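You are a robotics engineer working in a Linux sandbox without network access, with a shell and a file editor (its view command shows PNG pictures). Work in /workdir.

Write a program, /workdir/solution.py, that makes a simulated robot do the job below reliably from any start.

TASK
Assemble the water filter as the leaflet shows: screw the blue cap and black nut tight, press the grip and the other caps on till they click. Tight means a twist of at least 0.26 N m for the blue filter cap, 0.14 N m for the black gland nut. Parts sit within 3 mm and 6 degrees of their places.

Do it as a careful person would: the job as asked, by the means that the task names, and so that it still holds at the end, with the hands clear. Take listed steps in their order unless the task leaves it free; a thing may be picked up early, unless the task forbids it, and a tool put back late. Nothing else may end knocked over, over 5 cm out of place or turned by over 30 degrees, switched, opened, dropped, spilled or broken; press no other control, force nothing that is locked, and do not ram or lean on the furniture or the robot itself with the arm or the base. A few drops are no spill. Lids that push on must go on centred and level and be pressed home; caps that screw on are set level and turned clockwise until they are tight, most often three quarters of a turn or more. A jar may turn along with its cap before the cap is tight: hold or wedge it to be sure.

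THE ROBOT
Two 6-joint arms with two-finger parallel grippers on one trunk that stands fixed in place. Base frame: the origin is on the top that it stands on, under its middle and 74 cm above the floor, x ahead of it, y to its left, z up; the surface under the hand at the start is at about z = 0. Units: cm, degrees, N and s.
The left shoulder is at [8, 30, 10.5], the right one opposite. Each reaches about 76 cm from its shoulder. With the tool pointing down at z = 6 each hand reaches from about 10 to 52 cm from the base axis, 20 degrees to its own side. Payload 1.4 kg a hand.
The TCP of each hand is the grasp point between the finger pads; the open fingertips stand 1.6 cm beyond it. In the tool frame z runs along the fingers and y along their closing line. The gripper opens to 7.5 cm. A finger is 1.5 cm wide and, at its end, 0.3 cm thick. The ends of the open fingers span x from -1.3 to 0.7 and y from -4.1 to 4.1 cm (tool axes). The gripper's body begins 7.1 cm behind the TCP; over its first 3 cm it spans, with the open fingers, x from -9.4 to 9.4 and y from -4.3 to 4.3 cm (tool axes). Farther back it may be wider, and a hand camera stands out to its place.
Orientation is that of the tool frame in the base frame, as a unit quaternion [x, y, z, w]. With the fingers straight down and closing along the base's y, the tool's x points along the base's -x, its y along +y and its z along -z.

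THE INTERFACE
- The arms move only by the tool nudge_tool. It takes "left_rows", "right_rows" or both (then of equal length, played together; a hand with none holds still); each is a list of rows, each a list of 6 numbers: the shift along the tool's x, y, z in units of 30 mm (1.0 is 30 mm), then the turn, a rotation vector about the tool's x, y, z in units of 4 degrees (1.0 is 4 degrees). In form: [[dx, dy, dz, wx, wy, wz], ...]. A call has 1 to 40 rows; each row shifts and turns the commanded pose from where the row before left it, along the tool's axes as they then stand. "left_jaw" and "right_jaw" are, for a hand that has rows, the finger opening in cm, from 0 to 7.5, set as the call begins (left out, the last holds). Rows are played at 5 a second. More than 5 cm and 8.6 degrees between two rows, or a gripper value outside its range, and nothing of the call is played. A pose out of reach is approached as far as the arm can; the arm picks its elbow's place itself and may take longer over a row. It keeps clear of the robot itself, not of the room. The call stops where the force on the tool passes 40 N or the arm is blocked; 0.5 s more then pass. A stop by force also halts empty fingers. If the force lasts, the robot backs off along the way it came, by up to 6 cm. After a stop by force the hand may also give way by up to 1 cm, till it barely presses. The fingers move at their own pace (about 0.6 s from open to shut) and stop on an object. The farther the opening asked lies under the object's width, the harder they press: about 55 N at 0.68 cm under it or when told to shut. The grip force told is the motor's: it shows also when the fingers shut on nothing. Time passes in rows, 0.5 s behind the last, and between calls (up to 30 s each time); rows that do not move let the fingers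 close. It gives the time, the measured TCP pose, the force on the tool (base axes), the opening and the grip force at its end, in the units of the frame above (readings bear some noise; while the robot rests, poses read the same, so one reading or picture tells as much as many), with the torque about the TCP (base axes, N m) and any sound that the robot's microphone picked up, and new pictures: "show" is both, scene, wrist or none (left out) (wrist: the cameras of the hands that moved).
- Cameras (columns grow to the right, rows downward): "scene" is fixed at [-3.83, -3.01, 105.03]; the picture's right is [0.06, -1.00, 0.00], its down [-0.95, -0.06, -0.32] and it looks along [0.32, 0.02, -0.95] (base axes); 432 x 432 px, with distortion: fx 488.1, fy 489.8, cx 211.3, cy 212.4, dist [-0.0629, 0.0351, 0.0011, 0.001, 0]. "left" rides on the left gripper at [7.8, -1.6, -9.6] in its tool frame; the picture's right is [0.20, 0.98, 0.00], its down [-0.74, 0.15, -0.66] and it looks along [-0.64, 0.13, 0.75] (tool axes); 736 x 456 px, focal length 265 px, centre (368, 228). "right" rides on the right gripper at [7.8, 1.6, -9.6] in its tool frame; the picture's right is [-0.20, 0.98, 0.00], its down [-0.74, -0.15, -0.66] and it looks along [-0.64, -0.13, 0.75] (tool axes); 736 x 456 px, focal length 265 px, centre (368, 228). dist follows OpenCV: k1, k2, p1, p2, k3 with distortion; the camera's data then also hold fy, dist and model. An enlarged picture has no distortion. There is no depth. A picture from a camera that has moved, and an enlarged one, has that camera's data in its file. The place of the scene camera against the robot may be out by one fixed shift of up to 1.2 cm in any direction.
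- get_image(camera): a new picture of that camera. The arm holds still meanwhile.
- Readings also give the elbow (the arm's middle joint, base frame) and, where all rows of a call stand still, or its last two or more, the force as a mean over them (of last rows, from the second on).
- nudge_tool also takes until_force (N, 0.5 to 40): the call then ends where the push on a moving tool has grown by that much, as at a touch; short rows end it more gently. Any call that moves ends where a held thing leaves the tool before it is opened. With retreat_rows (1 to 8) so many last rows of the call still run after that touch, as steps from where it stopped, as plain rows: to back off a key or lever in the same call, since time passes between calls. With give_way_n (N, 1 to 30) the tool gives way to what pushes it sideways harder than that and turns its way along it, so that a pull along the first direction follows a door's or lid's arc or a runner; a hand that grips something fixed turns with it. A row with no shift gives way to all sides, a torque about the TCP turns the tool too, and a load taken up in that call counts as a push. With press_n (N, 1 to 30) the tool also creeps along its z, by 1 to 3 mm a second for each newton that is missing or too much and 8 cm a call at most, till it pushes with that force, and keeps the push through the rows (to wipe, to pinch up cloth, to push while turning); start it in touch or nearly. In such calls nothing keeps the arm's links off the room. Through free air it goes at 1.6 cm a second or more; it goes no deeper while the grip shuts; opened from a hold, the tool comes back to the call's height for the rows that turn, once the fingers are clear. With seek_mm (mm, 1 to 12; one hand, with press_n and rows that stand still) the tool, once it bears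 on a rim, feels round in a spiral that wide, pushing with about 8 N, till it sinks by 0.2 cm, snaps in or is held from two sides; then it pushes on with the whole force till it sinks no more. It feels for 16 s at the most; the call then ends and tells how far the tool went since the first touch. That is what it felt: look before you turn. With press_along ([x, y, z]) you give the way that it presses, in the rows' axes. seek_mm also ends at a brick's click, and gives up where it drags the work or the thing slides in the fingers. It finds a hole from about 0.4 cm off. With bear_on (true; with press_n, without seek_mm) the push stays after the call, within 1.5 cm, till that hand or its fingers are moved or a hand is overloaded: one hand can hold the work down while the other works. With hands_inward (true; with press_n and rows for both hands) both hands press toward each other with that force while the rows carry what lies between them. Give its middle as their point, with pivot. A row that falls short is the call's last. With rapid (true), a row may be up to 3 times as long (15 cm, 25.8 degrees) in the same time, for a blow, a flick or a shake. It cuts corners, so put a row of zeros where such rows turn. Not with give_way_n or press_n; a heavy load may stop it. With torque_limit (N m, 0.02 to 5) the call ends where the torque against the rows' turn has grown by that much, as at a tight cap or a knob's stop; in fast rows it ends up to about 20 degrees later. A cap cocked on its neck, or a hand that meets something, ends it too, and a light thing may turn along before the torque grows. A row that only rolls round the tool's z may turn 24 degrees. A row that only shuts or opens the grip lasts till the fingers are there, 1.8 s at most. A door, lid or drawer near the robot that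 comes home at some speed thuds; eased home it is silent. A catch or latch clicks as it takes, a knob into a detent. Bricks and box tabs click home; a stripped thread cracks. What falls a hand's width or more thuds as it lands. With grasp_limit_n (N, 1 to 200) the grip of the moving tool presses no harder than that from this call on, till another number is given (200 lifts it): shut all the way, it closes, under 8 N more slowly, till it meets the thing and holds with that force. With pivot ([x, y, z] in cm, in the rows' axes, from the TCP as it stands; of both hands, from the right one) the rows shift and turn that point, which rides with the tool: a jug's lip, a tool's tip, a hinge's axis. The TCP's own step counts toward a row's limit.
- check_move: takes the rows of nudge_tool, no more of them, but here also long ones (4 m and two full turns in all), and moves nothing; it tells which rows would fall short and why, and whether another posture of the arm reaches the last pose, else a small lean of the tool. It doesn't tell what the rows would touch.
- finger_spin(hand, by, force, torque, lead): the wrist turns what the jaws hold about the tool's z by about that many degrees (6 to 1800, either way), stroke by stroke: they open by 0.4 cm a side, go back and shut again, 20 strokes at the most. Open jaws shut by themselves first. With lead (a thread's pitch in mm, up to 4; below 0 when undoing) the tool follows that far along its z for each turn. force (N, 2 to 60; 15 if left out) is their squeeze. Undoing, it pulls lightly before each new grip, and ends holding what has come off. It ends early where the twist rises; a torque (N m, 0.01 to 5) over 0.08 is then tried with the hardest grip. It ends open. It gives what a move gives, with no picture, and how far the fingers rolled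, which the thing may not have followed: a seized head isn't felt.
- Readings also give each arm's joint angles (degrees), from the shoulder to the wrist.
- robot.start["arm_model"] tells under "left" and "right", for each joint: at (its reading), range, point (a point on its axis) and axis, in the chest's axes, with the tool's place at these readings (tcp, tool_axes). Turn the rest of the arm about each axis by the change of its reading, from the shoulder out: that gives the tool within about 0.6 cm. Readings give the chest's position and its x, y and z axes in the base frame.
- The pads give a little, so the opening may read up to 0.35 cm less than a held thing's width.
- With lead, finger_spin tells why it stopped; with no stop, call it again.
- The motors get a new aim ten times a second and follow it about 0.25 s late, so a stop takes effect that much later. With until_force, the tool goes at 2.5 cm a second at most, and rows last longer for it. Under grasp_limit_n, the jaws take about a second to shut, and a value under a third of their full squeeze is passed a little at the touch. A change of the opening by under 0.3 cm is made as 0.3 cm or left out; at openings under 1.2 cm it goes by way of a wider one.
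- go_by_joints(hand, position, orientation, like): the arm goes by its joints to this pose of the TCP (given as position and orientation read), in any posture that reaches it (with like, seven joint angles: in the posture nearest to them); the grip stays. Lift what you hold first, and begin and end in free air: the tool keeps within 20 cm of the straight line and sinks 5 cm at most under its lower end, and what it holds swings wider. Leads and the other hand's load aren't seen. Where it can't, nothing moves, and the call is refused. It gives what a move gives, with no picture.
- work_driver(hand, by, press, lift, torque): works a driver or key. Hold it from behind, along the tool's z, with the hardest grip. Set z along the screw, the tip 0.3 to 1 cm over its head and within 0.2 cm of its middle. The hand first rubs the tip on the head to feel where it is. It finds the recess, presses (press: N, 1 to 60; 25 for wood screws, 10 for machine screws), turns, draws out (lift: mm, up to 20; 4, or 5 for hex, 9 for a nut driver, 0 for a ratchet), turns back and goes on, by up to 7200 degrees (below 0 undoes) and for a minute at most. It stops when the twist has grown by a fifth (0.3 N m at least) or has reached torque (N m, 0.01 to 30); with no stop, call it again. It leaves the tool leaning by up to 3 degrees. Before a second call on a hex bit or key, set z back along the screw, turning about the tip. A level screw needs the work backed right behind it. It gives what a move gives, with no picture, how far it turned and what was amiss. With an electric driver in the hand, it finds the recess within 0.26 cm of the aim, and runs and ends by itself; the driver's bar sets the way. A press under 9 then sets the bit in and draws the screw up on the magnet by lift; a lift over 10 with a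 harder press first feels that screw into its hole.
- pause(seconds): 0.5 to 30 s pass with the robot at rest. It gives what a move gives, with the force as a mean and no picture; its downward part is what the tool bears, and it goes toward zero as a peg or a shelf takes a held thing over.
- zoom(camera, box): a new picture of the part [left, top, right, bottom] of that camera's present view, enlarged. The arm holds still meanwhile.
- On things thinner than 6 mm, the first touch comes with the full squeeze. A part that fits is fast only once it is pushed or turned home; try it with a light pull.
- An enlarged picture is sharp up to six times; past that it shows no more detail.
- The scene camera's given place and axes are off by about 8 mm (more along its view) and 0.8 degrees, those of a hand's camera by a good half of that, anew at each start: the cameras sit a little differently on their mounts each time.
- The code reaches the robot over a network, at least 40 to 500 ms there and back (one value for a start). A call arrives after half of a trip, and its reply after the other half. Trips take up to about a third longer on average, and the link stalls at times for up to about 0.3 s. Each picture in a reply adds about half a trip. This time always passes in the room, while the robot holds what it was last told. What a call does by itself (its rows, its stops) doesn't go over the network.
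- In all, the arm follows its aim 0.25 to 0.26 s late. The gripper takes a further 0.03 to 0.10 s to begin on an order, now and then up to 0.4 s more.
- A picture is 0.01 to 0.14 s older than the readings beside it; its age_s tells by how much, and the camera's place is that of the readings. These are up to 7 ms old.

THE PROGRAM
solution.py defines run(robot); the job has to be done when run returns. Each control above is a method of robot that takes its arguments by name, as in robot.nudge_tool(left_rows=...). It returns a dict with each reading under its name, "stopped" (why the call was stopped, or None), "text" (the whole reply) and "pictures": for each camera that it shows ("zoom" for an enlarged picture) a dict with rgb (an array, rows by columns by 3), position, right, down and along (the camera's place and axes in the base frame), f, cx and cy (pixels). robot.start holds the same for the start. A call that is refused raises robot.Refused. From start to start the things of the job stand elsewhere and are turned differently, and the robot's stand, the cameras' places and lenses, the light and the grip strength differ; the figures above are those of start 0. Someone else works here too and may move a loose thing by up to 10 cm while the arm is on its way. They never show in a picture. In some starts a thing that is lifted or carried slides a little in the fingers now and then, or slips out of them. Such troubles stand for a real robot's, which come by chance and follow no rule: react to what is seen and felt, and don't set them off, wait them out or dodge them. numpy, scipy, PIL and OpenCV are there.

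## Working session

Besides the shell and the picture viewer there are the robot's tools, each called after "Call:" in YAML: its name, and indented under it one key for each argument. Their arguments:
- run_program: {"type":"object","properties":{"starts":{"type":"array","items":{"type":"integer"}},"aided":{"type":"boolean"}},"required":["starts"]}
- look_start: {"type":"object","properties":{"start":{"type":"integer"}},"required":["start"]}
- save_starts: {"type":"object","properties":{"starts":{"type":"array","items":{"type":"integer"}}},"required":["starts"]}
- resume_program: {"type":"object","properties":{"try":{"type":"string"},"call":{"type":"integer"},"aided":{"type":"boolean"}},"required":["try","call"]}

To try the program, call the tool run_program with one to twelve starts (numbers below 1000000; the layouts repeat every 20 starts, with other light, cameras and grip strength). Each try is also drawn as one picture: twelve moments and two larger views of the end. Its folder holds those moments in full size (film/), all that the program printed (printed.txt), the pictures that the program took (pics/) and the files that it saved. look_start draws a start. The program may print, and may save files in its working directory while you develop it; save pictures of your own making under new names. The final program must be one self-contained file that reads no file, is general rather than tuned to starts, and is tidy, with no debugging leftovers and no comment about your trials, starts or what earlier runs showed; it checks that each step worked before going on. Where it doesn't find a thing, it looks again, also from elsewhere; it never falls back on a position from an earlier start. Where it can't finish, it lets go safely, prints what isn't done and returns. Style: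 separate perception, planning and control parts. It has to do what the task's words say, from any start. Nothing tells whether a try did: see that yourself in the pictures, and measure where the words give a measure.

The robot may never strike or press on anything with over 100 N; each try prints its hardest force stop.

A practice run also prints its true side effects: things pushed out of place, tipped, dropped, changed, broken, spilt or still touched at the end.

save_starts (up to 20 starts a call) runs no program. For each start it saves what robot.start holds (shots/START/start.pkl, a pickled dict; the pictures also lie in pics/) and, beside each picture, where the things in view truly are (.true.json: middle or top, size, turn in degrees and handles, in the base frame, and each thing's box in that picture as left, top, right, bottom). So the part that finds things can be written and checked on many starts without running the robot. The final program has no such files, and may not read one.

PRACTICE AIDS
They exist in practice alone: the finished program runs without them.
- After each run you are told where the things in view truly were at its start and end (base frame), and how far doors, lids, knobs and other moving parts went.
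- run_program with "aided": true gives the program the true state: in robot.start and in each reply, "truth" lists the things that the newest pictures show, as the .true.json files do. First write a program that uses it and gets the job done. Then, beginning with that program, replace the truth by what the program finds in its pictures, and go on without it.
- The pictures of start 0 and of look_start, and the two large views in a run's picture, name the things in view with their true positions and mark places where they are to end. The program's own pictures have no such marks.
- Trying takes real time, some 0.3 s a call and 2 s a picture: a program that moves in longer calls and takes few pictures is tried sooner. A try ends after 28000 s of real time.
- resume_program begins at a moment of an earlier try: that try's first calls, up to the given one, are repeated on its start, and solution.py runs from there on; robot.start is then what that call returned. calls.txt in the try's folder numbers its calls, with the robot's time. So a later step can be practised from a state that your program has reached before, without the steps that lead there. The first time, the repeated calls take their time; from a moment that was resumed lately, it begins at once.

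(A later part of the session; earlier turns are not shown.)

```bash
cd /workdir; cat src/c_vision.py src/g_spot.py
```

```text
from src.a_geom import *  # DEV
# =====================================================================================================================
# PERCEPTION: pictures, and fitting shapes to their edges
# =====================================================================================================================

TURNS = 8


def colour_labels(rgb, gains):
    """Names the colour of each pixel, after the camera's cast is taken out."""
    smooth = cv2.GaussianBlur(rgb.astype(np.float32), (0, 0), 0.8) * np.float32(gains) / 255
    hue, sat, val = cv2.split(cv2.cvtColor(smooth, cv2.COLOR_RGB2HSV))
    hue = np.where(hue > 300, hue - 360, hue)
    labels = np.full(hue.shape, GREY, np.uint8)
    lit = val > 0.07
    for colour, low, high, least in ((GREEN, 100, 195, 0.075), (WOOD, 18, 45, 0.18), (WOOD, 45, 85, 0.09),
                                     (BLUE, 200, 245, 0.38), (RED, -20, 11, 0.35), (ORANGE, 11, 33, 0.52),
                                     (YELLOW, 36, 51, 0.52), (YELLOW, 51, 72, 0.32)):
        labels[lit & (hue >= low) & (hue < high) & (sat > least)] = colour
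    return labels


class View:
    """A picture with the pose T of its camera (x to the right, y down, z ahead)."""

    def __init__(self, picture, T, gains=(1, 1, 1)):
        self.rgb = np.asarray(picture["rgb"])
        self.f, self.centre = picture["f"], np.array([picture["cx"], picture["cy"]]) - 0.5
        self.size = np.array(self.rgb.shape[1::-1])
        self.T, self.gains = T, gains
        self.labels = colour_labels(self.rgb, gains)
        self.tone = cv2.GaussianBlur(np.sqrt(self.rgb.astype(np.float32) + 12), (0, 0), 0.8)
        self._edge_distance = None

    @property
    def eye(self):
        return self.T[:3, 3]

    def without_grain(self, grain, point):
        """The view made so coarse that a pattern of this pitch (cm) near the point no longer shows."""
        shrink = 2.0 * norm(point - self.eye) / max(grain * self.f, 1e-9)
        if shrink >= 1:
            return self
        rgb = cv2.resize(cv2.GaussianBlur(self.rgb, (0, 0), 0.45 / shrink), None, fx=shrink, fy=shrink,
                         interpolation=cv2.INTER_AREA)
        cx, cy = (self.centre + 0.5) * shrink
        return View({"rgb": rgb, "f": self.f * shrink, "cx": cx, "cy": cy}, self.T, self.gains)

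    def project(self, points):
        q = apply(inv(self.T), points)
        return q[..., :2] / np.maximum(q[..., 2:], 1e-3) * self.f + self.centre

    def rays(self, pixels):
        q = (np.asarray(pixels, float) - self.centre) / self.f
        return unit(np.concatenate([q, np.ones_like(q[..., :1])], -1)) @ self.T[:3, :3].T

    def on_level(self, pixels, z):
        rays = self.rays(pixels)
        return self.eye + rays * ((z - self.eye[2]) / np.minimum(rays[..., 2:], -1e-3))

    def inside(self, pixels, margin=3):
        return np.all((pixels >= margin) & (pixels <= self.size - 1 - margin), axis=-1)

    def flow(self, points):
        """How each point's pixel moves with the point (n x 2 x 3)."""
        q = apply(inv(self.T), points)
        J = np.zeros((len(q), 2, 3))
        J[:, 0, 0] = J[:, 1, 1] = 1
        J[:, :, 2] = -q[:, :2] / q[:, 2:]
        return J @ self.T[:3, :3].T * (self.f / q[:, 2])[:, None, None]

    def lookup(self, image, pixels, layer=None):
        u = np.clip((pixels[..., 0] + 0.5).astype(int), 0, self.size[0] - 1)
        v = np.clip((pixels[..., 1] + 0.5).astype(int), 0, self.size[1] - 1)
        return image[v, u] if layer is None else image[layer, v, u]

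    def edge_distance(self):
        """For each of TURNS directions, the distance of each pixel from an edge that faces that way."""
        if self._edge_distance is None:
            tone = cv2.GaussianBlur(self.tone, (0, 0), 0.7)
            gx, gy = cv2.Sobel(tone, cv2.CV_32F, 1, 0) / 8, cv2.Sobel(tone, cv2.CV_32F, 0, 1) / 8
            edges = cv2.Canny((gx * 1000).astype(np.int16), (gy * 1000).astype(np.int16), 70, 140, L2gradient=True) > 0
            facing = np.arctan2(2 * (gx * gy).sum(2), (gx * gx - gy * gy).sum(2)) * TURNS / (2 * math.pi)
            self._edge_distance = np.stack([
                np.minimum(cv2.distanceTransform(
                    np.uint8(~(edges & (np.abs((facing - k + TURNS / 2) % TURNS - TURNS / 2) < 0.95))), cv2.DIST_L2, 3),
                    60) * 4 for k in range(TURNS)]).astype(np.uint8)
        return self._edge_distance


def alike(seen, meant):
    """Whether a pixel's label is what a surface of the colour `meant` shows."""
    return (seen == meant) | ((meant == DARK) & (seen == GREY)) | ((meant == CREAM) & ((seen == WOOD) | (seen == GREY)))


class Outline:
    """The edges of some things that a view should show, where the other things don't hide them."""

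    def __init__(self, view, things, others, about, spacing=5.0):
        points, tangents, smooth = [], [], []
        for thing in things:
            eye = apply(inv(thing.T), view.eye)
            for solid in thing.solids:
                p, t, s = solid.edges(eye, spacing * max(norm(solid.centre - eye), 8) / view.f)
                points.append(apply(thing.T, p)), tangents.append(t @ thing.T[:3, :3].T), smooth.append(s)
        points, tangents, smooth = (np.concatenate(c) for c in (points, tangents, smooth))
        keep = view.inside(view.project(points)) & ((points - view.eye) @ view.T[:3, 2] > 2)
        points, tangents, smooth = points[keep], tangents[keep], smooth[keep]
        pixels, flow = view.project(points), view.flow(points)
        normals = unit(np.einsum("nij,nj->ni", flow, tangents))[:, ::-1] * (1, -1)
        depth = np.linalg.norm(points - view.eye, axis=1)
        beside = np.array([-3.0, -0.5, 0.5, 3.0])[:, None, None] * normals + pixels
        far, colour, which = (a.reshape(4, -1) for a in cast(things + others, view.eye, view.rays(beside.reshape(-1, 2))))
        slack = 0.08 + 2 * depth / view.f
        nearest, farthest = far[1:3].min(0), far[1:3].max(0)
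        keep = (farthest > depth - slack) & ~((which >= len(things)) & (far < depth - 0.5)).any(0)
        keep &= (nearest < depth + 3 * slack) & (~smooth | (farthest > depth + 0.5))
        self.points, self.pixels, self.normals = points[keep], pixels[keep], normals[keep]
        self.colours = colour[1:3, keep]
        self.border = (farthest > depth + 0.3)[keep] | (self.colours[0] != self.colours[1])
        arms = self.points - about
        self.flow = np.concatenate([flow[keep], np.cross(arms[:, None], flow[keep])], axis=2)
        self.view = view

    def __len__(self):
        return len(self.points)

    def colour_step(self, pixels, normals, colours, reach):
        """+1 where the colours on both sides of an edge are as meant, -1 where they are swapped."""
        before, after = (self.view.lookup(self.view.labels, pixels + s * reach * normals) for s in (-1, 1))
        return (alike(before, colours[0]) * 1.0 - alike(after, colours[0]) + alike(after, colours[1])
                - alike(before, colours[1])) / np.maximum((colours > OTHER).sum(0), 1)

    def score(self, twists, width, most=260):
        """How well the picture bears out the outline, for each of many twists."""
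        pick = np.linspace(0, len(self) - 1, min(most, len(self))).astype(int)
        normals = self.normals[pick]
        pixels = self.pixels[pick] + (twists @ self.flow[pick].reshape(-1, 6).T).reshape(len(twists), -1, 2)
        layer = np.round(np.arctan2(normals[:, 1], normals[:, 0]) * TURNS / math.pi).astype(int) % TURNS
        near = np.exp(-0.5 * (np.arange(256) / 4 / width) ** 2)[self.view.lookup(self.view.edge_distance(), pixels, layer)]
        step = self.colour_step(pixels, normals, self.colours[:, pick], 1 + 1.5 * width)
        return ((near * np.where(self.border[pick], 1, 0.6) + step) * self.view.inside(pixels, 0)).sum(1) * len(self) / len(pick)

    def measure(self, width):
        """For each point: how far along its normal the picture's edge lies, and how clear that edge is."""
        reach = math.ceil(2.5 * width + 1.5)
        offsets = np.arange(-reach, reach + 0.1, 0.5)
        lines = self.pixels[:, None] + offsets[:, None] * self.normals[:, None]
        across = self.normals[:, None, ::-1] * (1, -1)
        tone = sum(cv2.remap(self.view.tone, (lines + s * across).astype(np.float32), None, cv2.INTER_LINEAR,
                             borderMode=cv2.BORDER_REPLICATE) for s in (-1.2, 0, 1.2)) / 3
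        slope = np.linalg.norm(tone[:, 2:] - tone[:, :-2], axis=2)
        left, mid, right = slope[:, :-2], slope[:, 1:-1], slope[:, 2:]
        places = offsets[2:-2] + 0.25 * (right - left) / np.maximum(2 * mid - left - right, 1e-6)
        clear = np.where((mid > left) & (mid >= right), np.clip((mid - 0.08) / (mid + 0.35), 0, 1), 0)
        step = self.colour_step(lines[:, 2:-2], self.normals[:, None], self.colours[:, :, None], 2.0)
        clear = clear * (1 + 0.7 * step)
        best = np.argmax(clear * np.exp(-0.5 * (offsets[2:-2] / (1.3 * width)) ** 2), axis=1)
        rows = np.arange(len(self))
        clear = clear[rows, best]
        return np.where(clear > 0, places[rows, best], 0), clear


class Fit:
    """Moves things, all as one, till their edges lie on those of one or more views."""

    def __init__(self, things, scenes, about, prior):
        self.things, self.scenes = things, scenes
        self.about, self.prior = np.asarray(about, float), prior
        self.size_doubt = 0.012 if len(things) == 1 else 0.001
        self.twist = np.zeros(6)
        self.cov = prior
        self.support, self.count, self.points, self.score = 0.0, 0, 0, -math.inf

    @property
    def motion(self):
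        return twisted(np.eye(4), self.twist, self.about)

    @property
    def T(self):
        return self.motion @ self.things[0].T

    @property
    def merit(self):
        """The score, less a little for straying from the first guess."""
        return self.score - 0.006 * self.twist @ np.linalg.solve(self.prior, self.twist)

    def outlines(self, spacing=5.0):
        moved = [thing.at(self.motion @ thing.T) for thing in self.things]
        found = (Outline(view, moved, others, self.about + self.twist[:3], spacing) for view, others in self.scenes)
        return [outline for outline in found if len(outline)]

    def advance(self, step):
        self.twist = np.r_[self.twist[:3] + step[:3], rotvec(rot(step[3:]) @ rot(self.twist[3:]))]

    def search(self, seed=0, samples=700, rounds=7):
        """Looks for the best match anywhere within the prior, from coarse to fine."""
        rng = np.random.default_rng(seed)
        cov, stiffness = self.prior * 1.3, np.linalg.inv(self.prior)
        for _ in range(rounds):
            outlines = self.outlines(7.0)
            if not outlines:
                break
            flow = np.concatenate([np.einsum("ni,nij->nj", o.normals, o.flow) for o in outlines])
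            width = max(1.2, 0.4 * math.sqrt(np.median(np.einsum("ni,ij,nj->n", flow, cov, flow))))
            steps = rng.standard_normal((samples, 6)) @ np.linalg.cholesky(cov + 1e-12 * np.eye(6)).T
            steps[0] = 0
            total = steps + self.twist
            scores = sum(o.score(steps, width) for o in outlines) / len(flow)
            order = np.argsort(0.006 * np.einsum("ni,ij,nj->n", total, stiffness, total) - scores)
            elite = steps[order[:samples // 25]]
            middle = np.average(elite, axis=0, weights=1 / np.arange(1, len(elite) + 1))
            cov = 0.15 * cov + (elite - middle).T @ (elite - middle) / len(elite)
            self.advance(middle)
            self.score, self.points = scores[order[0]], len(flow)
            if width <= 1.2:
                break
        return self

    def refine(self, widths=(2.5, 1.8, 1.2, 1.0)):
        """Pulls the outline onto the nearest edges. A size that is slightly off isn't taken for a change of distance."""
        stiffness = np.linalg.inv(block_diag(self.prior, self.size_doubt ** 2))
        for width in widths:
            outlines = self.outlines()
            if not outlines:
                self.support, self.count = 0.0, 0
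                break
            J = np.concatenate([np.einsum("ni,nij->nj", o.normals, o.flow) for o in outlines])
            points = np.concatenate([o.points for o in outlines])
            J = np.c_[J, (J[:, :3] * (points - points.mean(0))).sum(1)]
            miss, clear = (np.concatenate(c) for c in zip(*(o.measure(width) for o in outlines)))
            step = np.zeros(7)
            for scale in (1.0, 0.7, 0.5, 0.5):
                weight = clear / (1 + ((miss - J @ step) / (scale * width + 0.2)) ** 2) ** 2 / max(1.0, len(J) / 60)
                H = J.T @ (J * weight[:, None]) * 4 + stiffness
                step = np.linalg.solve(H, J.T @ (weight * miss) * 4 - stiffness[:, :6] @ self.twist)
            self.advance(step[:6])
            border = np.concatenate([o.border for o in outlines])
            held = (np.abs(miss - J @ step) < 1.2) & (clear > 0.15)
            self.cov, self.count = np.linalg.inv(H)[:6, :6], int(held.sum())
            self.support = float(np.average(held, weights=np.where(border, 1, 0.4)))
            self.score, self.points = sum(o.score(step[None, :6], 1.2)[0] for o in outlines) / len(J), len(J)
        return self


def best_fit(things, scenes, about, prior, tries=2, enough=0.75):
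    """The best of a fit from the given pose and of searches round it."""
    fits = [Fit(things, scenes, about, prior).refine()]
    for seed in range(tries):
        fits.append(Fit(things, scenes, about, prior).search(seed).refine())
        if fits[-1].support > enough:
            break
    return max(fits, key=lambda fit: fit.merit)


def part_fit(part, T, scenes, about, prior, tries=3):
    scenes = [(view.without_grain(part.grain, about), others) for view, others in scenes]
    return best_fit([part.thing(T)], scenes, about, prior, tries)


def part_spread(T, shift, lean):
    """The covariance of a round part's pose: its spin about its own axis is no unknown."""
    cov = spread(shift, (lean, lean, 0.01))
    cov[3:, 3:] = T[:3, :3] @ cov[3:, 3:] @ T[:3, :3].T
    return cov
from src.g_grasp import *  # DEV
# =====================================================================================================================
# PERCEPTION: making out the board, the leaflet and loose parts in pictures
# =====================================================================================================================

BOARD_COLOUR = np.array([0.84, 1.0, 0.98])
ATTITUDES = [pose(R=rot(UP * bearing * DEG) @ rot(Y * lean * DEG))
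             for lean in (0, 26, 50, 90, 132, 180) for bearing in range(0, 360, 30 if lean % 180 else 360)]


def grid(xs, ys, z):
    return np.stack([*np.meshgrid(xs, ys), np.full((len(ys), len(xs)), float(z))], axis=-1)


def shown(view, points, screens):
    """The pixels of points, and whether the view shows each past the screens."""
    pixels, far = view.project(points), np.linalg.norm(points - view.eye, axis=-1)
    seen = view.inside(pixels) & ((points - view.eye) @ view.T[:3, 2] > 3)
    seen[seen] = cast(screens, view.eye, unit(points[seen] - view.eye))[0] > far[seen] - 0.2
    return pixels, seen


def best_cover(scenes, points, rating, pattern, yaws):
    """Lays the views out on a level grid of 1 cm, and finds the pose at which a pattern matches their rated colours best."""
    layout = np.zeros(points.shape[:2], np.float32)
    for view, screens in scenes:
        pixels, seen = shown(view, points, screens)
        colours = view.lookup(cv2.blur(view.rgb, (3, 3)), pixels) * view.gains + 10.0
        layout += seen * rating(*np.moveaxis(colours, -1, 0)) / (1 + (np.linalg.norm(points - view.eye, axis=-1) / 55) ** 4)
    found, offsets = [], grid(np.arange(-52, 53.0), np.arange(-52, 53.0), 0)
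    for yaw in yaws:
        match = cv2.filter2D(layout, -1, np.float32(pattern(offsets @ rot(UP * yaw))), borderType=cv2.BORDER_CONSTANT)
        found.append((match.max(), pose(points[np.unravel_index(match.argmax(), match.shape)] * (1, 1, 0), rot(UP * yaw))))
    return max(found, key=lambda pair: pair[0])[1]


def board_guess(scenes):
    """The pose of the board's middle, but for half a turn."""
    def greenness(r, g, b):
        return np.clip(np.minimum(g - r, 2.5 * g - 1.5 * r - b) / (r + g + b) / 0.025, -1, 1)

    def pattern(offsets):
        beyond = (np.abs(offsets) - (10.5, 44, 9)).max(-1)
        return np.where(beyond < 0, 1, -0.6 * (beyond < 6))

    return best_cover(scenes, grid(np.arange(0, 75.0), np.arange(-85, 75.0), BOARD_TOP), greenness, pattern,
                      np.arange(-90, 90, 2) * DEG)


def leaflet_fit(scenes):
    """Fits the leaflet, starting from where its pale foot meets the table behind the board."""
    def paleness(r, g, b):
        return np.clip(np.minimum((b / r - 0.8) / 0.08, (b / g - 0.84) / 0.04 - 12 * np.maximum(g / r - b / g - 0.05, 0) / 0.5), -1, 1)

    def pattern(offsets):
        x, beside = offsets[..., 0], np.abs(offsets[..., 1]) - 21
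        return np.where((x > 0) & (beside < 0), 1.0, -1.0 - 2 * (x > 0)) * (np.abs(x) < 3.5) * (beside < 3)

    guess = best_cover(scenes, grid(np.arange(10, 38.0), np.arange(-40, 41.0), 0), paleness, pattern, np.arange(-20, 21, 2) * DEG)
    return best_fit([LEAFLET.at(guess)], scenes, guess[:3, 3], spread((0.6, 1.0, 0.05), (0.3, 0.3, 1.5)))


def white_balance(view, screens):
    """The gains that give the board its true colour in this view."""
    pixels, seen = shown(view, grid(np.arange(-6, 13.0), np.arange(-42, 43.0), BOARD_TOP), [BOARD, BODY] + screens)
    colours = view.lookup(view.rgb, pixels[seen]) + 1.0
    return BOARD_COLOUR / np.median(colours / colours[:, 1:2], axis=0) if seen.sum() > 50 else view.gains


def over_board(point):
    """How far a point lies within the board's outline."""
    return float(np.min((10.5, 44) - np.abs(point[:2] - (3, 0))))


def open_ground(view, ground, others, step=4):
    """For each pixel, the height at which it shows the ground (board, table or leaflet); nan where other things show."""
    pixels = grid(*(np.arange(step / 2, n, step) for n in view.size), 0)[..., :2]
    rays = view.rays(pixels.reshape(-1, 2))
    far, colour, which = cast(ground + others, view.eye, rays)
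    height = view.eye[2] + np.minimum(far, 99) * rays[:, 2]
    free = (which >= 0) & (which < len(ground)) & (far < 65) & ((which > 0) | (height < BOARD_TOP + 0.01))
    return cv2.resize(np.where(free, height, np.nan).reshape(pixels.shape[:2]), tuple(view.size), interpolation=cv2.INTER_NEAREST)


def patches(view, part, ground):
    """The middles of free-standing patches of the part's colour that are about its size, the likeliest first."""
    small, free = np.ones((3, 3), np.uint8), ground < BOARD_TOP + part.height + 1
    mask = cv2.morphologyEx(np.uint8(alike(view.labels, part.colour) & free), cv2.MORPH_OPEN, small)
    count, index, stats, middles = cv2.connectedComponentsWithStats(cv2.morphologyEx(mask, cv2.MORPH_CLOSE, small))
    rims = np.where(index > 0, 0, cv2.dilate(np.uint16(index), small, iterations=2))
    free[:2] = free[-2:] = free[:, :2] = free[:, -2:] = False
    cut = np.bincount(rims[~free], minlength=count) / np.maximum(np.bincount(rims.ravel(), minlength=count), 1)
    found = []
    for area, pixel, share in zip(stats[1:, cv2.CC_STAT_AREA], middles[1:], cut[1:]):
        depth = (view.on_level(pixel, 2.5) - view.eye) @ view.T[:3, 2]
        size = area * (depth / view.f) ** 2 * (view.rays(pixel) @ view.T[:3, 2]) / (math.pi * part.radius ** 2)
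        if share < (0.2 if part.colour in (GREY, DARK) else 0.4) and 0.2 < size < 1.5 + 1.2 * part.height / part.radius:
            found.append((abs(math.log(size / 1.2)) + 2 * share, pixel))
    return [pixel for _, pixel in sorted(found, key=lambda pair: pair[0])]


def rested(part, T, eye, level):
    """The pose T, slid along the line of sight till the part's lowest point is at that level."""
    sight = part.middle(T) - eye
    return shifted(T, sight * (level - apply(T, part.corners)[:, 2].min()) / min(sight[2], -1e-3))


def rest_poses(part, view, pixel, things):
    """The poses in which the part could lie, clear of the things, and show its colour at that pixel. Each with its level."""
    poses = []
    for T, mark, level in itertools.product(ATTITUDES, part.marks or (part.height / 2,), (0, BOARD_TOP)):
        axis = T[:3, 2]
        T = shifted(T, view.on_level(pixel, level + axis[2] * mark - (part.corners @ T[2, :3]).min()) - axis * mark)
        inside = over_board(part.middle(T))
        if (axis[2] > -0.1 or not part.reversible) and (inside > -1.5 if level else -24 < inside < 1.5):
            poses.append((T, level))
    cores = np.array([apply(T, UP * np.linspace(0.1, 0.9, 5)[:, None] * part.height) for T, _ in poses]).reshape(-1, 5, 3)
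    room = np.min([thing.gap(cores) for thing in things], axis=(0, 2))
    return [each for each, gap in zip(poses, room) if gap > 0.25 * part.radius]


def free_leans(part):
    """The tilts at which the part lies still on a flat top."""
    outline = np.vstack([solid.profile for solid in part.solids])
    hull = ConvexHull(np.vstack([outline, outline * (-1, 1)]))
    faces = [np.arccos(-np.clip(normal[1], -1, 1)) for normal, (i, j) in zip(hull.equations, hull.simplices)
             if norm(hull.points[i] - hull.points[j]) > 0.7 * min(part.radius, part.height)]
    return np.array(faces)


def can_rest(part, T, things, slack):
    """Whether the part lies flat, or leans toward or away from something that it touches."""
    if np.abs(free_leans(part) - tilt(T)).min() < slack * 12 * DEG:
        return True
    rim = apply(T, part.corners)
    rim = rim[rim[:, 2] > rim[:, 2].min() + 0.4]
    return len(rim) > 0 and min(np.abs(thing.gap(rim)).min() for thing in things) < slack * 0.8


def evidence(fit):
    """How much of the picture a fit explains, less what it expects in vain."""
    return fit.score * fit.points - 1.5 * (fit.points - fit.count) if fit.points else -math.inf


def make_out(part, scene, poses, props):
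    """Fits the part to a close view, starting from each of the poses. Returns the fit that the view bears out best."""
    view, others = scene
    middle, size = part.middle(poses[0][0]), math.hypot(part.radius, part.height / 2)
    coarse, fine = ([(view.without_grain(grain, middle), others)] for grain in (size / 14, max(part.grain, size / 40)))

    def trial(T, level, scenes, shift, lean):
        T = rested(part, T, view.eye, level)
        lean = 0.5 if min(tilt(T), math.pi - tilt(T)) < 2 * DEG else lean
        return Fit([part.thing(T)], scenes, part.middle(T), part_spread(T, (shift, shift, 0.1), lean))

    fits = [(trial(T, level, coarse, 0.2 * size, 8).search(0, 250, 2), level) for T, level in poses]
    fits.sort(key=lambda pair: -pair[0].score - 9 * (min(tilt(pair[0].T), math.pi - tilt(pair[0].T)) < 2 * DEG))
    for keep, scenes, shift, lean in ((14, coarse, 0.1 * size, 7), (7, fine, 0.05 * size, 4), (3, fine, 0.03 * size, 2)):
        fits = [(trial(fit.T, level, scenes, shift, lean).search(1, 400).refine(), level) for fit, level in fits[:keep]]
        fits.sort(key=lambda pair: -evidence(pair[0]) + 1e3 * (not can_rest(part, pair[0].T, props, 0.6)))
        TRACE(fits)  # DBG
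    return fits[0]
```

```bash
cd /workdir; cat src/d_arm.py src/e_motion.py src/f_look.py
```

```text
from src.c_vision import *  # DEV
from src.b_shapes import *  # DEV
# =====================================================================================================================
# KINEMATICS, and what the pictures teach about the arm's errors
# =====================================================================================================================

JOINTS = [0, 1, 3, 4, 5, 6]


def read_pose(reply, side):
    return pose(reply[side + "_position"], Rotation.from_quat(reply[side + "_orientation"]).as_matrix())


def camera_pose(picture):
    axes = np.c_[picture["right"], picture["down"], picture["along"]]
    return pose(picture["position"], Rotation.from_matrix(axes).as_matrix())


class Chain:
    """The arm as its motors read it, in the base frame. Every method takes many postures at once."""

    def __init__(self, start, side):
        model = start["arm_model"][side]
        chest = pose(start["chest position"], np.array(start["chest axes"]).T)
        self.home, self.limits = (np.radians(np.array(model[key])[JOINTS]) for key in ("at", "range"))
        self.points = apply(chest, np.array(model["point"])[JOINTS])
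        self.axes = unit(np.array(model["axis"])[JOINTS] @ chest[:3, :3].T)
        self.tool = chest @ pose(model["tcp"], Rotation.from_matrix(np.array(model["tool_axes"]).T).as_matrix())
        self.cross = np.cross(np.eye(3), self.axes[:, None])
        (self.straight_tool,), (axes,), (points,) = self.forward(np.zeros((1, 6)))
        self.straight_points, self.wrist_sign = [*points[:4], np.r_[points[5, 0], points[4, 1:]]], np.sign(axes[4, 0])

    def forward(self, q):
        """The tool's pose, and each joint's axis and a point on it."""
        R, p = np.tile(np.eye(3), (len(q), 1, 1)), np.zeros((len(q), 3))
        axes, points = np.empty((2, len(q), 6, 3))
        for k, K in enumerate(self.cross):
            axes[:, k], points[:, k] = R @ self.axes[k], R @ self.points[k] + p
            turn = (q[:, k] - self.home[k])[:, None, None]
            R = R @ (np.eye(3) + np.sin(turn) * K + (1 - np.cos(turn)) * K @ K)
            p = points[:, k] - R @ self.points[k]
        T = np.tile(np.eye(4), (len(q), 1, 1))
        T[:, :3, :3], T[:, :3, 3] = R, p
        return T @ self.tool, axes, points

    def solve(self, goals):
        """The postures that reach the goals, joint limits aside, and how far the elbow is from its dead points."""
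        motion = goals @ inv(self.straight_tool)
        base, shoulder, elbow, hinge, wrist = self.straight_points
        place = motion[:, :3, :3] @ wrist + motion[:, :3, 3] - base
        yaw, sign = np.arctan2(place[:, 1], place[:, 0]), self.wrist_sign
        R = Rotation.from_rotvec(-yaw[:, None] * UP).as_matrix() @ motion[:, :3, :3]
        pitch, bend = np.arctan2(sign * R[:, 0, 1], sign * R[:, 2, 1]), np.arccos(np.clip(R[:, 1, 1], -1, 1))
        roll = np.arctan2(sign * R[:, 1, 0], -sign * R[:, 1, 2])
        upper, fore, last, rise = (complex(v[2], v[0]) for v in (elbow - shoulder, hinge - elbow, wrist - hinge, shoulder - base))
        span = place[:, 2] + 1j * np.hypot(place[:, 0], place[:, 1]) - rise - last * np.exp(1j * pitch)
        cosine = (np.abs(span) ** 2 - abs(upper) ** 2 - abs(fore) ** 2) / (2 * abs(upper * fore))
        fold = np.arccos(np.clip(cosine, -1, 1)) - np.angle(fore / upper)
        lift = np.angle(span / (upper + fore * np.exp(1j * fold)))
        q = np.c_[yaw * np.sign(self.axes[0, 2]), lift, fold, pitch - lift - fold, bend, roll]
        T, axes, points = self.forward(q)
        turn = np.cross(T[:, :3, :3], goals[:, :3, :3], axis=1).sum(2) / 2
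        J = np.concatenate([np.cross(axes, T[:, None, :3, 3] - points), 25 * axes], axis=2)
        miss = np.c_[goals[:, :3, 3] - T[:, :3, 3], 25 * turn]
        q += np.linalg.solve(J @ J.swapaxes(1, 2) + 0.5 * np.eye(6), J @ miss[..., None])[..., 0]
        return (q + math.pi) % (2 * math.pi) - math.pi, (np.arccos(np.minimum(np.abs(cosine), 1)) - 12 * DEG) / 3

    def leeway(self, q):
        return np.minimum(q - self.limits[:, 0], self.limits[:, 1] - q).min(-1)


class Arm:
    """One arm: its readings, and a Kalman filter over the errors between them and the hand's true pose.

    The errors are joint offsets, sag of four joints under the arm's weight, a twist of the base, a fixed twist of the
    tool, and a twist of the tool that holds only near the present posture."""

    OFFSET, SAG, BASE, TOOL, LOCAL = slice(0, 6), slice(6, 10), slice(10, 16), slice(16, 22), slice(22, 28)
    LOCAL_SPREAD = np.r_[[0.09] * 3, [0.2 * DEG] * 3]

    def __init__(self, start, side):
        self.side, self.chain = side, Chain(start, side)
        self.work = np.eye(4)
        self.errors = np.zeros(28)
        self.errors[self.SAG] = np.array([0.06, 0.12, 0.22, 0.35]) * DEG
        self.errors[14] = -0.8 * DEG
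        self.doubt = np.diag(np.r_[np.array([0.8, 0.7, 1.0, 1.8, 2.0, 3.6, 0.04, 0.06, 0.08, 0.25]) * DEG, [0.7] * 3,
                                   [0.5 * DEG] * 3, [0.25] * 3, [0.4 * DEG] * 3, self.LOCAL_SPREAD] ** 2)
        self.told_mount = inv(read_pose(start, side)) @ camera_pose(start["pictures"][side])
        self.mount_count = 1
        self.mount = self.told_mount
        self.gains = np.ones(3)
        self.held, self.located = None, False
        self.q = self.chain.home
        self.read(start)
        self.aim = self.reading

    def read(self, reply):
        self.gap, self.force = reply[self.side + "_finger_gap"], np.array(reply[self.side + "_force"])
        self.grip, self.torque = reply[self.side + "_finger_force"], np.array(reply[self.side + "_torque"])
        self.note(read_pose(reply, self.side))
        if self.side in reply["pictures"]:
            self.mount_count += 1
            seen = inv(self.reading) @ camera_pose(reply["pictures"][self.side])
            step = twist_between(self.told_mount, seen) / self.mount_count
            self.told_mount = twisted(self.told_mount, step, self.told_mount[:3, 3])

    def note(self, reading):
        q = self.chain.solve(reading[None])[0][0]
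        keep = np.ones(28)
        keep[self.LOCAL] = math.exp(-norm((q - self.q) * [1, 1, 1, 1, 0.7, 0.5]) / 0.9 - 0.01)
        self.errors *= keep
        self.doubt *= np.outer(keep, keep)
        self.doubt[self.LOCAL, self.LOCAL] += np.diag((1 - keep[self.LOCAL] ** 2) * self.LOCAL_SPREAD ** 2)
        self.reading, self.q = reading, q
        self.T = self.true_poses(q[None])[0]

    def bend(self, q, errors):
        T, axes, points = self.chain.forward(q)
        masses = np.stack([(points[:, 1] + points[:, 2]) / 2, (points[:, 2] + points[:, 3]) / 2,
                           0.4 * T[:, :3, 3] + 0.6 * points[:, 4]], axis=1)
        weights = np.array([[1.2, 1, 1.2], [0, 1, 1.2], [0, 0, 1.2], [0, 0, 1.2]]) * 0.098
        torque = np.einsum("njmi,nji,jm->nj", np.cross(UP, masses[:, None] - points[:, 1:5, None]), axes[:, 1:5], weights)
        return errors[self.OFFSET] + np.pad(torque * errors[self.SAG], ((0, 0), (1, 1)))

    def ends(self, errors):
        return (self.work @ twisted(np.eye(4), errors[self.BASE], self.chain.points[0]),
                twisted(np.eye(4), errors[self.TOOL] + errors[self.LOCAL], np.zeros(3)))

    def true_poses(self, q, errors=None):
        errors = self.errors if errors is None else errors
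        base, tool = self.ends(errors)
        return base @ self.chain.forward(q + self.bend(q, errors))[0] @ tool

    def postures(self, goals):
        """The readings at which the hand truly has these poses, and how far each is from a joint limit."""
        base, tool = self.ends(self.errors)
        bent, reach = self.chain.solve(inv(base) @ np.asarray(goals) @ inv(tool))
        q = bent - self.bend(bent - self.errors[self.OFFSET], self.errors)
        return q, np.minimum(reach, self.chain.leeway(q))

    def set_work(self, base, shift, turn):
        """Takes a new guess of the base's pose in the work frame, and how far (cm, degrees) it may be off."""
        self.work = base
        self.doubt[self.BASE, self.BASE] += spread((shift, shift, 0), (0, 0, turn))
        self.note(self.reading)

    def sensitivity(self):
        return np.array([twist_between(self.T, self.true_poses(self.q[None], self.errors + 1e-4 * e)[0]) * 1e4
                         for e in np.eye(28)]).T

    def pose_doubt(self):
        H = self.sensitivity()
        return H @ self.doubt @ H.T

    def learn(self, seen, prior, posterior):
        """Takes in a pose of the hand that was fitted to a picture, starting from the present pose with that prior."""
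        information = np.linalg.inv(posterior) - np.linalg.inv(prior) + 1e-6 * np.eye(6)
        noise = np.linalg.inv(information) + spread(0.02, 0.05)
        pull = np.linalg.solve(information, np.linalg.solve(prior, twist_between(self.T, seen)))
        before = self.errors.copy()
        for _ in range(3):
            H = self.sensitivity()
            gain = self.doubt @ H.T @ np.linalg.inv(H @ self.doubt @ H.T + noise)
            self.errors = before + gain @ (twist_between(self.T, seen) + pull + H @ (self.errors - before))
            self.T = self.true_poses(self.q[None])[0]
        self.doubt = self.doubt - gain @ H @ self.doubt
        self.doubt = (self.doubt + self.doubt.T) / 2

    def holds(self, part):
        """Whether the fingers' opening fits the part."""
        return max(part.width - 0.6, 0.17) < self.gap < part.width + 0.35

    def carried(self):
        return self.T @ self.held.in_hand

    def twist_on(self, centre):
        """The torque (N m) with which something resists a clockwise turn about an upright axis."""
        return float((self.torque + np.cross(self.T[:3, 3] - centre, self.force) / 100)[2])

    def hand(self):
        return Thing(hand_solids(self.gap) + [PALM], self.T)

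    def balls(self, q, gap=None, load=True):
        """Balls (n x m x 4) that cover the forearm, the hand and what it holds, at each of n postures."""
        local = hand_balls(self.side, self.gap if gap is None else gap)
        if load and self.held is not None:
            local = np.vstack([local, self.held.balls_in_hand()])
        base, tool = self.ends(self.errors)
        T, _, points = self.chain.forward(q + self.bend(q, self.errors))
        T, points = base @ T @ tool, apply(base, points)
        hand = np.einsum("nij,mj->nmi", T[:, :3, :3], local[:, :3]) + T[:, None, :3, 3]
        links = [points[:, a] + s * (points[:, a + 1] - points[:, a]) for a in (1, 2) for s in (0, 0.2, 0.4, 0.6, 0.8)]
        centres = np.concatenate([np.stack(links + [points[:, 3], points[:, 4]], axis=1), hand], axis=1)
        radii = np.r_[[4.5] * 12, local[:, 3]]
        return np.concatenate([centres, np.broadcast_to(radii[:, None], (len(q), len(radii), 1))], axis=2)
from src.d_arm import *  # DEV
# =====================================================================================================================
# PLANNING: free paths
# =====================================================================================================================

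LIMIT_MARGIN = 1.5 * DEG
UPPER_ARM, FINGERS_FROM = 5, 28


class Trouble(Exception):
    """A step did not work."""


def clearance(balls, things, other=None):
    """The least gap between each row of balls and the things, or the balls of the other arm."""
    moving = balls[:, UPPER_ARM:]
    least = np.full(len(balls), 9.0)
    for thing in things:
        local = apply(inv(thing.T), moving[..., :3])
        for solid in thing.solids:
            near = np.linalg.norm(local - solid.centre, axis=-1) - moving[..., 3] < solid.bound + 4
            if near.any():
                np.minimum.at(least, np.nonzero(near)[0], solid.gap(local[near]) - moving[..., 3][near])
    own = balls[:, 16:, None], balls[:, None, :UPPER_ARM]
    pairs = [own] if other is None else [own, (balls[:, :, None], other[None, None])]
    for a, b in pairs:
        least = np.minimum(least, (np.linalg.norm(a[..., :3] - b[..., :3], axis=-1) - a[..., 3] - b[..., 3]).min((1, 2)))
    return least


def between(a, b, step=3 * DEG):
    return np.linspace(a, b, max(2, math.ceil(np.abs((b - a) * [1, 1, 1, 0.7, 0.7, 0.5]).max() / step) + 1))


def line(A, B, step=0.5, turn=2 * DEG):
    """Poses on the straight way from A to B, without A."""
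    twist = twist_between(A, B)
    n = max(1, math.ceil(max(norm(twist[:3]) / step, norm(twist[3:]) / turn)))
    return np.array([twisted(A, twist * (k + 1) / n, A[:3, 3]) for k in range(n)])


def arc(T, centre, turn, rise=0.0):
    """Poses that swing T about an upright axis, without T."""
    shares = np.linspace(0, 1, int(abs(turn) / (3 * DEG)) + 2)[1:]
    return np.array([twisted(T, np.r_[UP * rise, UP * turn] * share, centre) for share in shares])


def find_path(arm, goal, things, other, margin=1.5):
    """Postures from the present one to the goal that keep clear of everything, or None."""
    def room(q):
        return clearance(arm.balls(q), things, other)

    ends = np.array([arm.q, goal])
    tight = np.minimum(room(ends) - 0.15, margin)

    def free(a, b):
        q = between(a, b)
        need = np.minimum(margin, (tight + 2.5 * np.abs(q[:, None] - ends).max(2)).min(1))
        return bool(np.all(room(q) >= need))

    if free(*ends):
        return between(*ends)
    rng = np.random.default_rng(0)
    raised = np.array([shifted(T, UP * h) @ pose(R=rot(-Y * p * DEG)) for T in arm.true_poses(ends)
                       for h in (2, 4, 7, 11, 16) for p in (0, 12, 25, 40)])
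    q, leeway = arm.postures(raised)
    mixed = ends[0] + rng.random((260, 1)) * (ends[1] - ends[0]) + rng.normal(size=(260, 6)) * rng.uniform(0.1, 0.7, (260, 1))
    vias = np.vstack([q[leeway > LIMIT_MARGIN], mixed[arm.chain.leeway(mixed) > LIMIT_MARGIN]])
    vias = vias[room(vias) > margin]
    nodes = np.vstack([ends, vias])
    cost = np.linalg.norm((nodes[:, None] - nodes) * [1, 1, 1, 0.8, 0.8, 0.6], axis=2) + 0.15
    checked = set()
    for _ in range(400):
        total, before = dijkstra(cost, indices=0, return_predecessors=True)
        if total[1] > 1e5:
            break
        route = [1]
        while route[-1]:
            route.append(before[route[-1]])
        legs = list(zip(route[:0:-1], route[-2::-1]))
        for leg in legs:
            if leg not in checked and not free(nodes[leg[0]], nodes[leg[1]]):
                cost[leg] = cost[leg[::-1]] = 1e6
                break
            checked.add(leg)
        else:
            return np.vstack([between(nodes[a], nodes[b])[k > 0:] for k, (a, b) in enumerate(legs)])
    return None


# =====================================================================================================================
# CONTROL: the robot's calls
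# =====================================================================================================================

def rows_along(start, poses, step, turn):
    """Rows of nudge_tool that lead through the poses, no longer than step (cm) and turn (degrees)."""
    poses = [start, *poses]
    moves = np.array([twist_between(A, B) for A, B in zip(poses, poses[1:])])
    effort = np.maximum(np.linalg.norm(moves[:, :3], axis=1) / step, np.linalg.norm(moves[:, 3:], axis=1) / (turn * DEG))
    marks = np.r_[0, np.cumsum(effort + 1e-9)]
    pace = np.ones(math.ceil(marks[-1]) + (marks[-1] > 2))
    pace[[0, -1]] = 0.5
    rows, now = [], start
    for mark in np.cumsum(pace) / pace.sum() * marks[-1]:
        k = min(np.searchsorted(marks, mark, side="right"), len(moves)) - 1
        T = twisted(poses[k], moves[k] * (mark - marks[k]) / (marks[k + 1] - marks[k]), poses[k][:3, 3])
        local = inv(now) @ T
        rows.append([*map(float, local[:3, 3] / 3), *map(float, rotvec(local[:3, :3]) / (4 * DEG))])
        now = T
    return rows


STILL = [0.0] * 6


class Rig:
    """Sends the robot's calls and keeps both arms' readings up to date."""

    def __init__(self, robot):
        self.robot = robot
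        self.arms = {side: Arm(robot.start, side) for side in ("left", "right")}
        self.reply = robot.start
        self.sounds = []

    def other(self, arm):
        return self.arms["left" if arm.side == "right" else "right"]

    def call(self, name, **arguments):
        try:
            self.reply = getattr(self.robot, name)(**arguments)
        except self.robot.Refused as refusal:
            raise Trouble(f"the robot refused {name}: {refusal}") from refusal
        if self.reply.get("heard"):
            self.sounds.append(str(self.reply["heard"]))
        if "left_position" in self.reply:
            for arm in self.arms.values():
                arm.read(self.reply)
        return self.reply

    def play(self, arm, rows, jaw=None, **options):
        """Plays rows with one hand. Returns why the call was stopped, or None."""
        if jaw is not None:
            options[arm.side + "_jaw"] = float(np.clip(jaw, 0, 7.5))
        for k in range(0, len(rows), 40):
            stopped = self.call("nudge_tool", **{arm.side + "_rows": rows[k:k + 40]}, **options)["stopped"]
            if stopped:
                return stopped
        return None

    def follow(self, arm, postures, step=4.2, turn=7.6, bearing=False, **options):
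        """Plays a path. A hand that is bearing on something goes on from its last aim, not from where it is."""
        poses = arm.chain.forward(postures)[0]
        stopped = self.play(arm, rows_along(arm.aim if bearing else arm.reading, poses, step, turn), **options)
        arm.aim = arm.reading if stopped else poses[-1]
        return stopped

    def through(self, arm, poses, step=2.0, turn=5.0, **options):
        """Moves the hand through true poses."""
        q, leeway = arm.postures(poses)
        if leeway.min() < min(-1.0 * DEG, arm.postures(arm.T[None])[1][0] - 0.5 * DEG):
            raise Trouble(f"the {arm.side} hand can't reach along its way")
        return self.follow(arm, q, step, turn, **options)

    def straight(self, arm, goal, step=2.0, turn=5.0, **options):
        return self.through(arm, line(arm.T, goal, 1.0, 4 * DEG), step, turn, **options)

    def jaw(self, arm, opening, **options):
        self.play(arm, [STILL] * 3, opening, **options)

    def picture(self, arm, box=None):
        """A view of the hand's camera, whole or enlarged."""
        if box is None:
            picture = self.call("get_image", camera=arm.side)["pictures"][arm.side]
        else:
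            picture = self.call("zoom", camera=arm.side, box=[int(round(b)) for b in box])["pictures"]["zoom"]
        arm.note(camera_pose(picture) @ inv(arm.told_mount))
        return View(picture, arm.T @ arm.mount, arm.gains)
from src.e_motion import *  # DEV
# =====================================================================================================================
# PLANNING: places to look from
# =====================================================================================================================

FOCAL, PICTURE = 265.0, np.array([736, 456])


def viewpoints(arm, target, distance, elevation, count=1200, seed=0, pixels=((250, 90), (490, 170))):
    """Reachable postures from which the hand's camera has the target in the free part of its picture."""
    rng = np.random.default_rng(seed)
    bearing, rise = rng.uniform(0, 2 * math.pi, count), rng.uniform(*elevation, count) * DEG
    back = np.c_[np.cos(bearing) * np.cos(rise), np.sin(bearing) * np.cos(rise), np.sin(rise)]
    sight = unit(np.c_[(rng.uniform(*pixels, (count, 2)) - PICTURE / 2) / FOCAL, np.ones(count)])
    aim = Rotation.from_rotvec(unit(np.cross(sight, -back)) * np.arccos(np.clip(-(sight * back).sum(1), -1, 1))[:, None])
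    cameras = np.tile(np.eye(4), (count, 1, 1))
    cameras[:, :3, :3] = (Rotation.from_rotvec(back * rng.uniform(0, 2 * math.pi, (count, 1))) * aim).as_matrix()
    cameras[:, :3, 3] = target + back * rng.uniform(*distance, (count, 1))
    q, leeway = arm.postures(cameras @ inv(arm.mount))
    return q[leeway > 3 * DEG], cameras[leeway > 3 * DEG]


def zoom_box(arm, points, pad=1.0, most=5.5):
    """The box of the arm's picture that holds these points with a margin (cm), or None if that is most of it."""
    q = apply(inv(arm.T @ arm.mount), points)
    q[:, 2] = np.maximum(q[:, 2], 2)
    pixels, margin = q[:, :2] / q[:, 2:] * FOCAL + PICTURE / 2, pad * FOCAL / q[:, 2:]
    low, high = np.clip((pixels - margin).min(0), 0, PICTURE), np.clip((pixels + margin).max(0), 0, PICTURE)
    share = max(((high - low) / PICTURE).max(), 1 / most)
    if share > 0.85:
        return None
    corner = np.clip((low + high - share * PICTURE) / 2, 0, (1 - share) * PICTURE)
    return [*corner, *(corner + share * PICTURE)]
```

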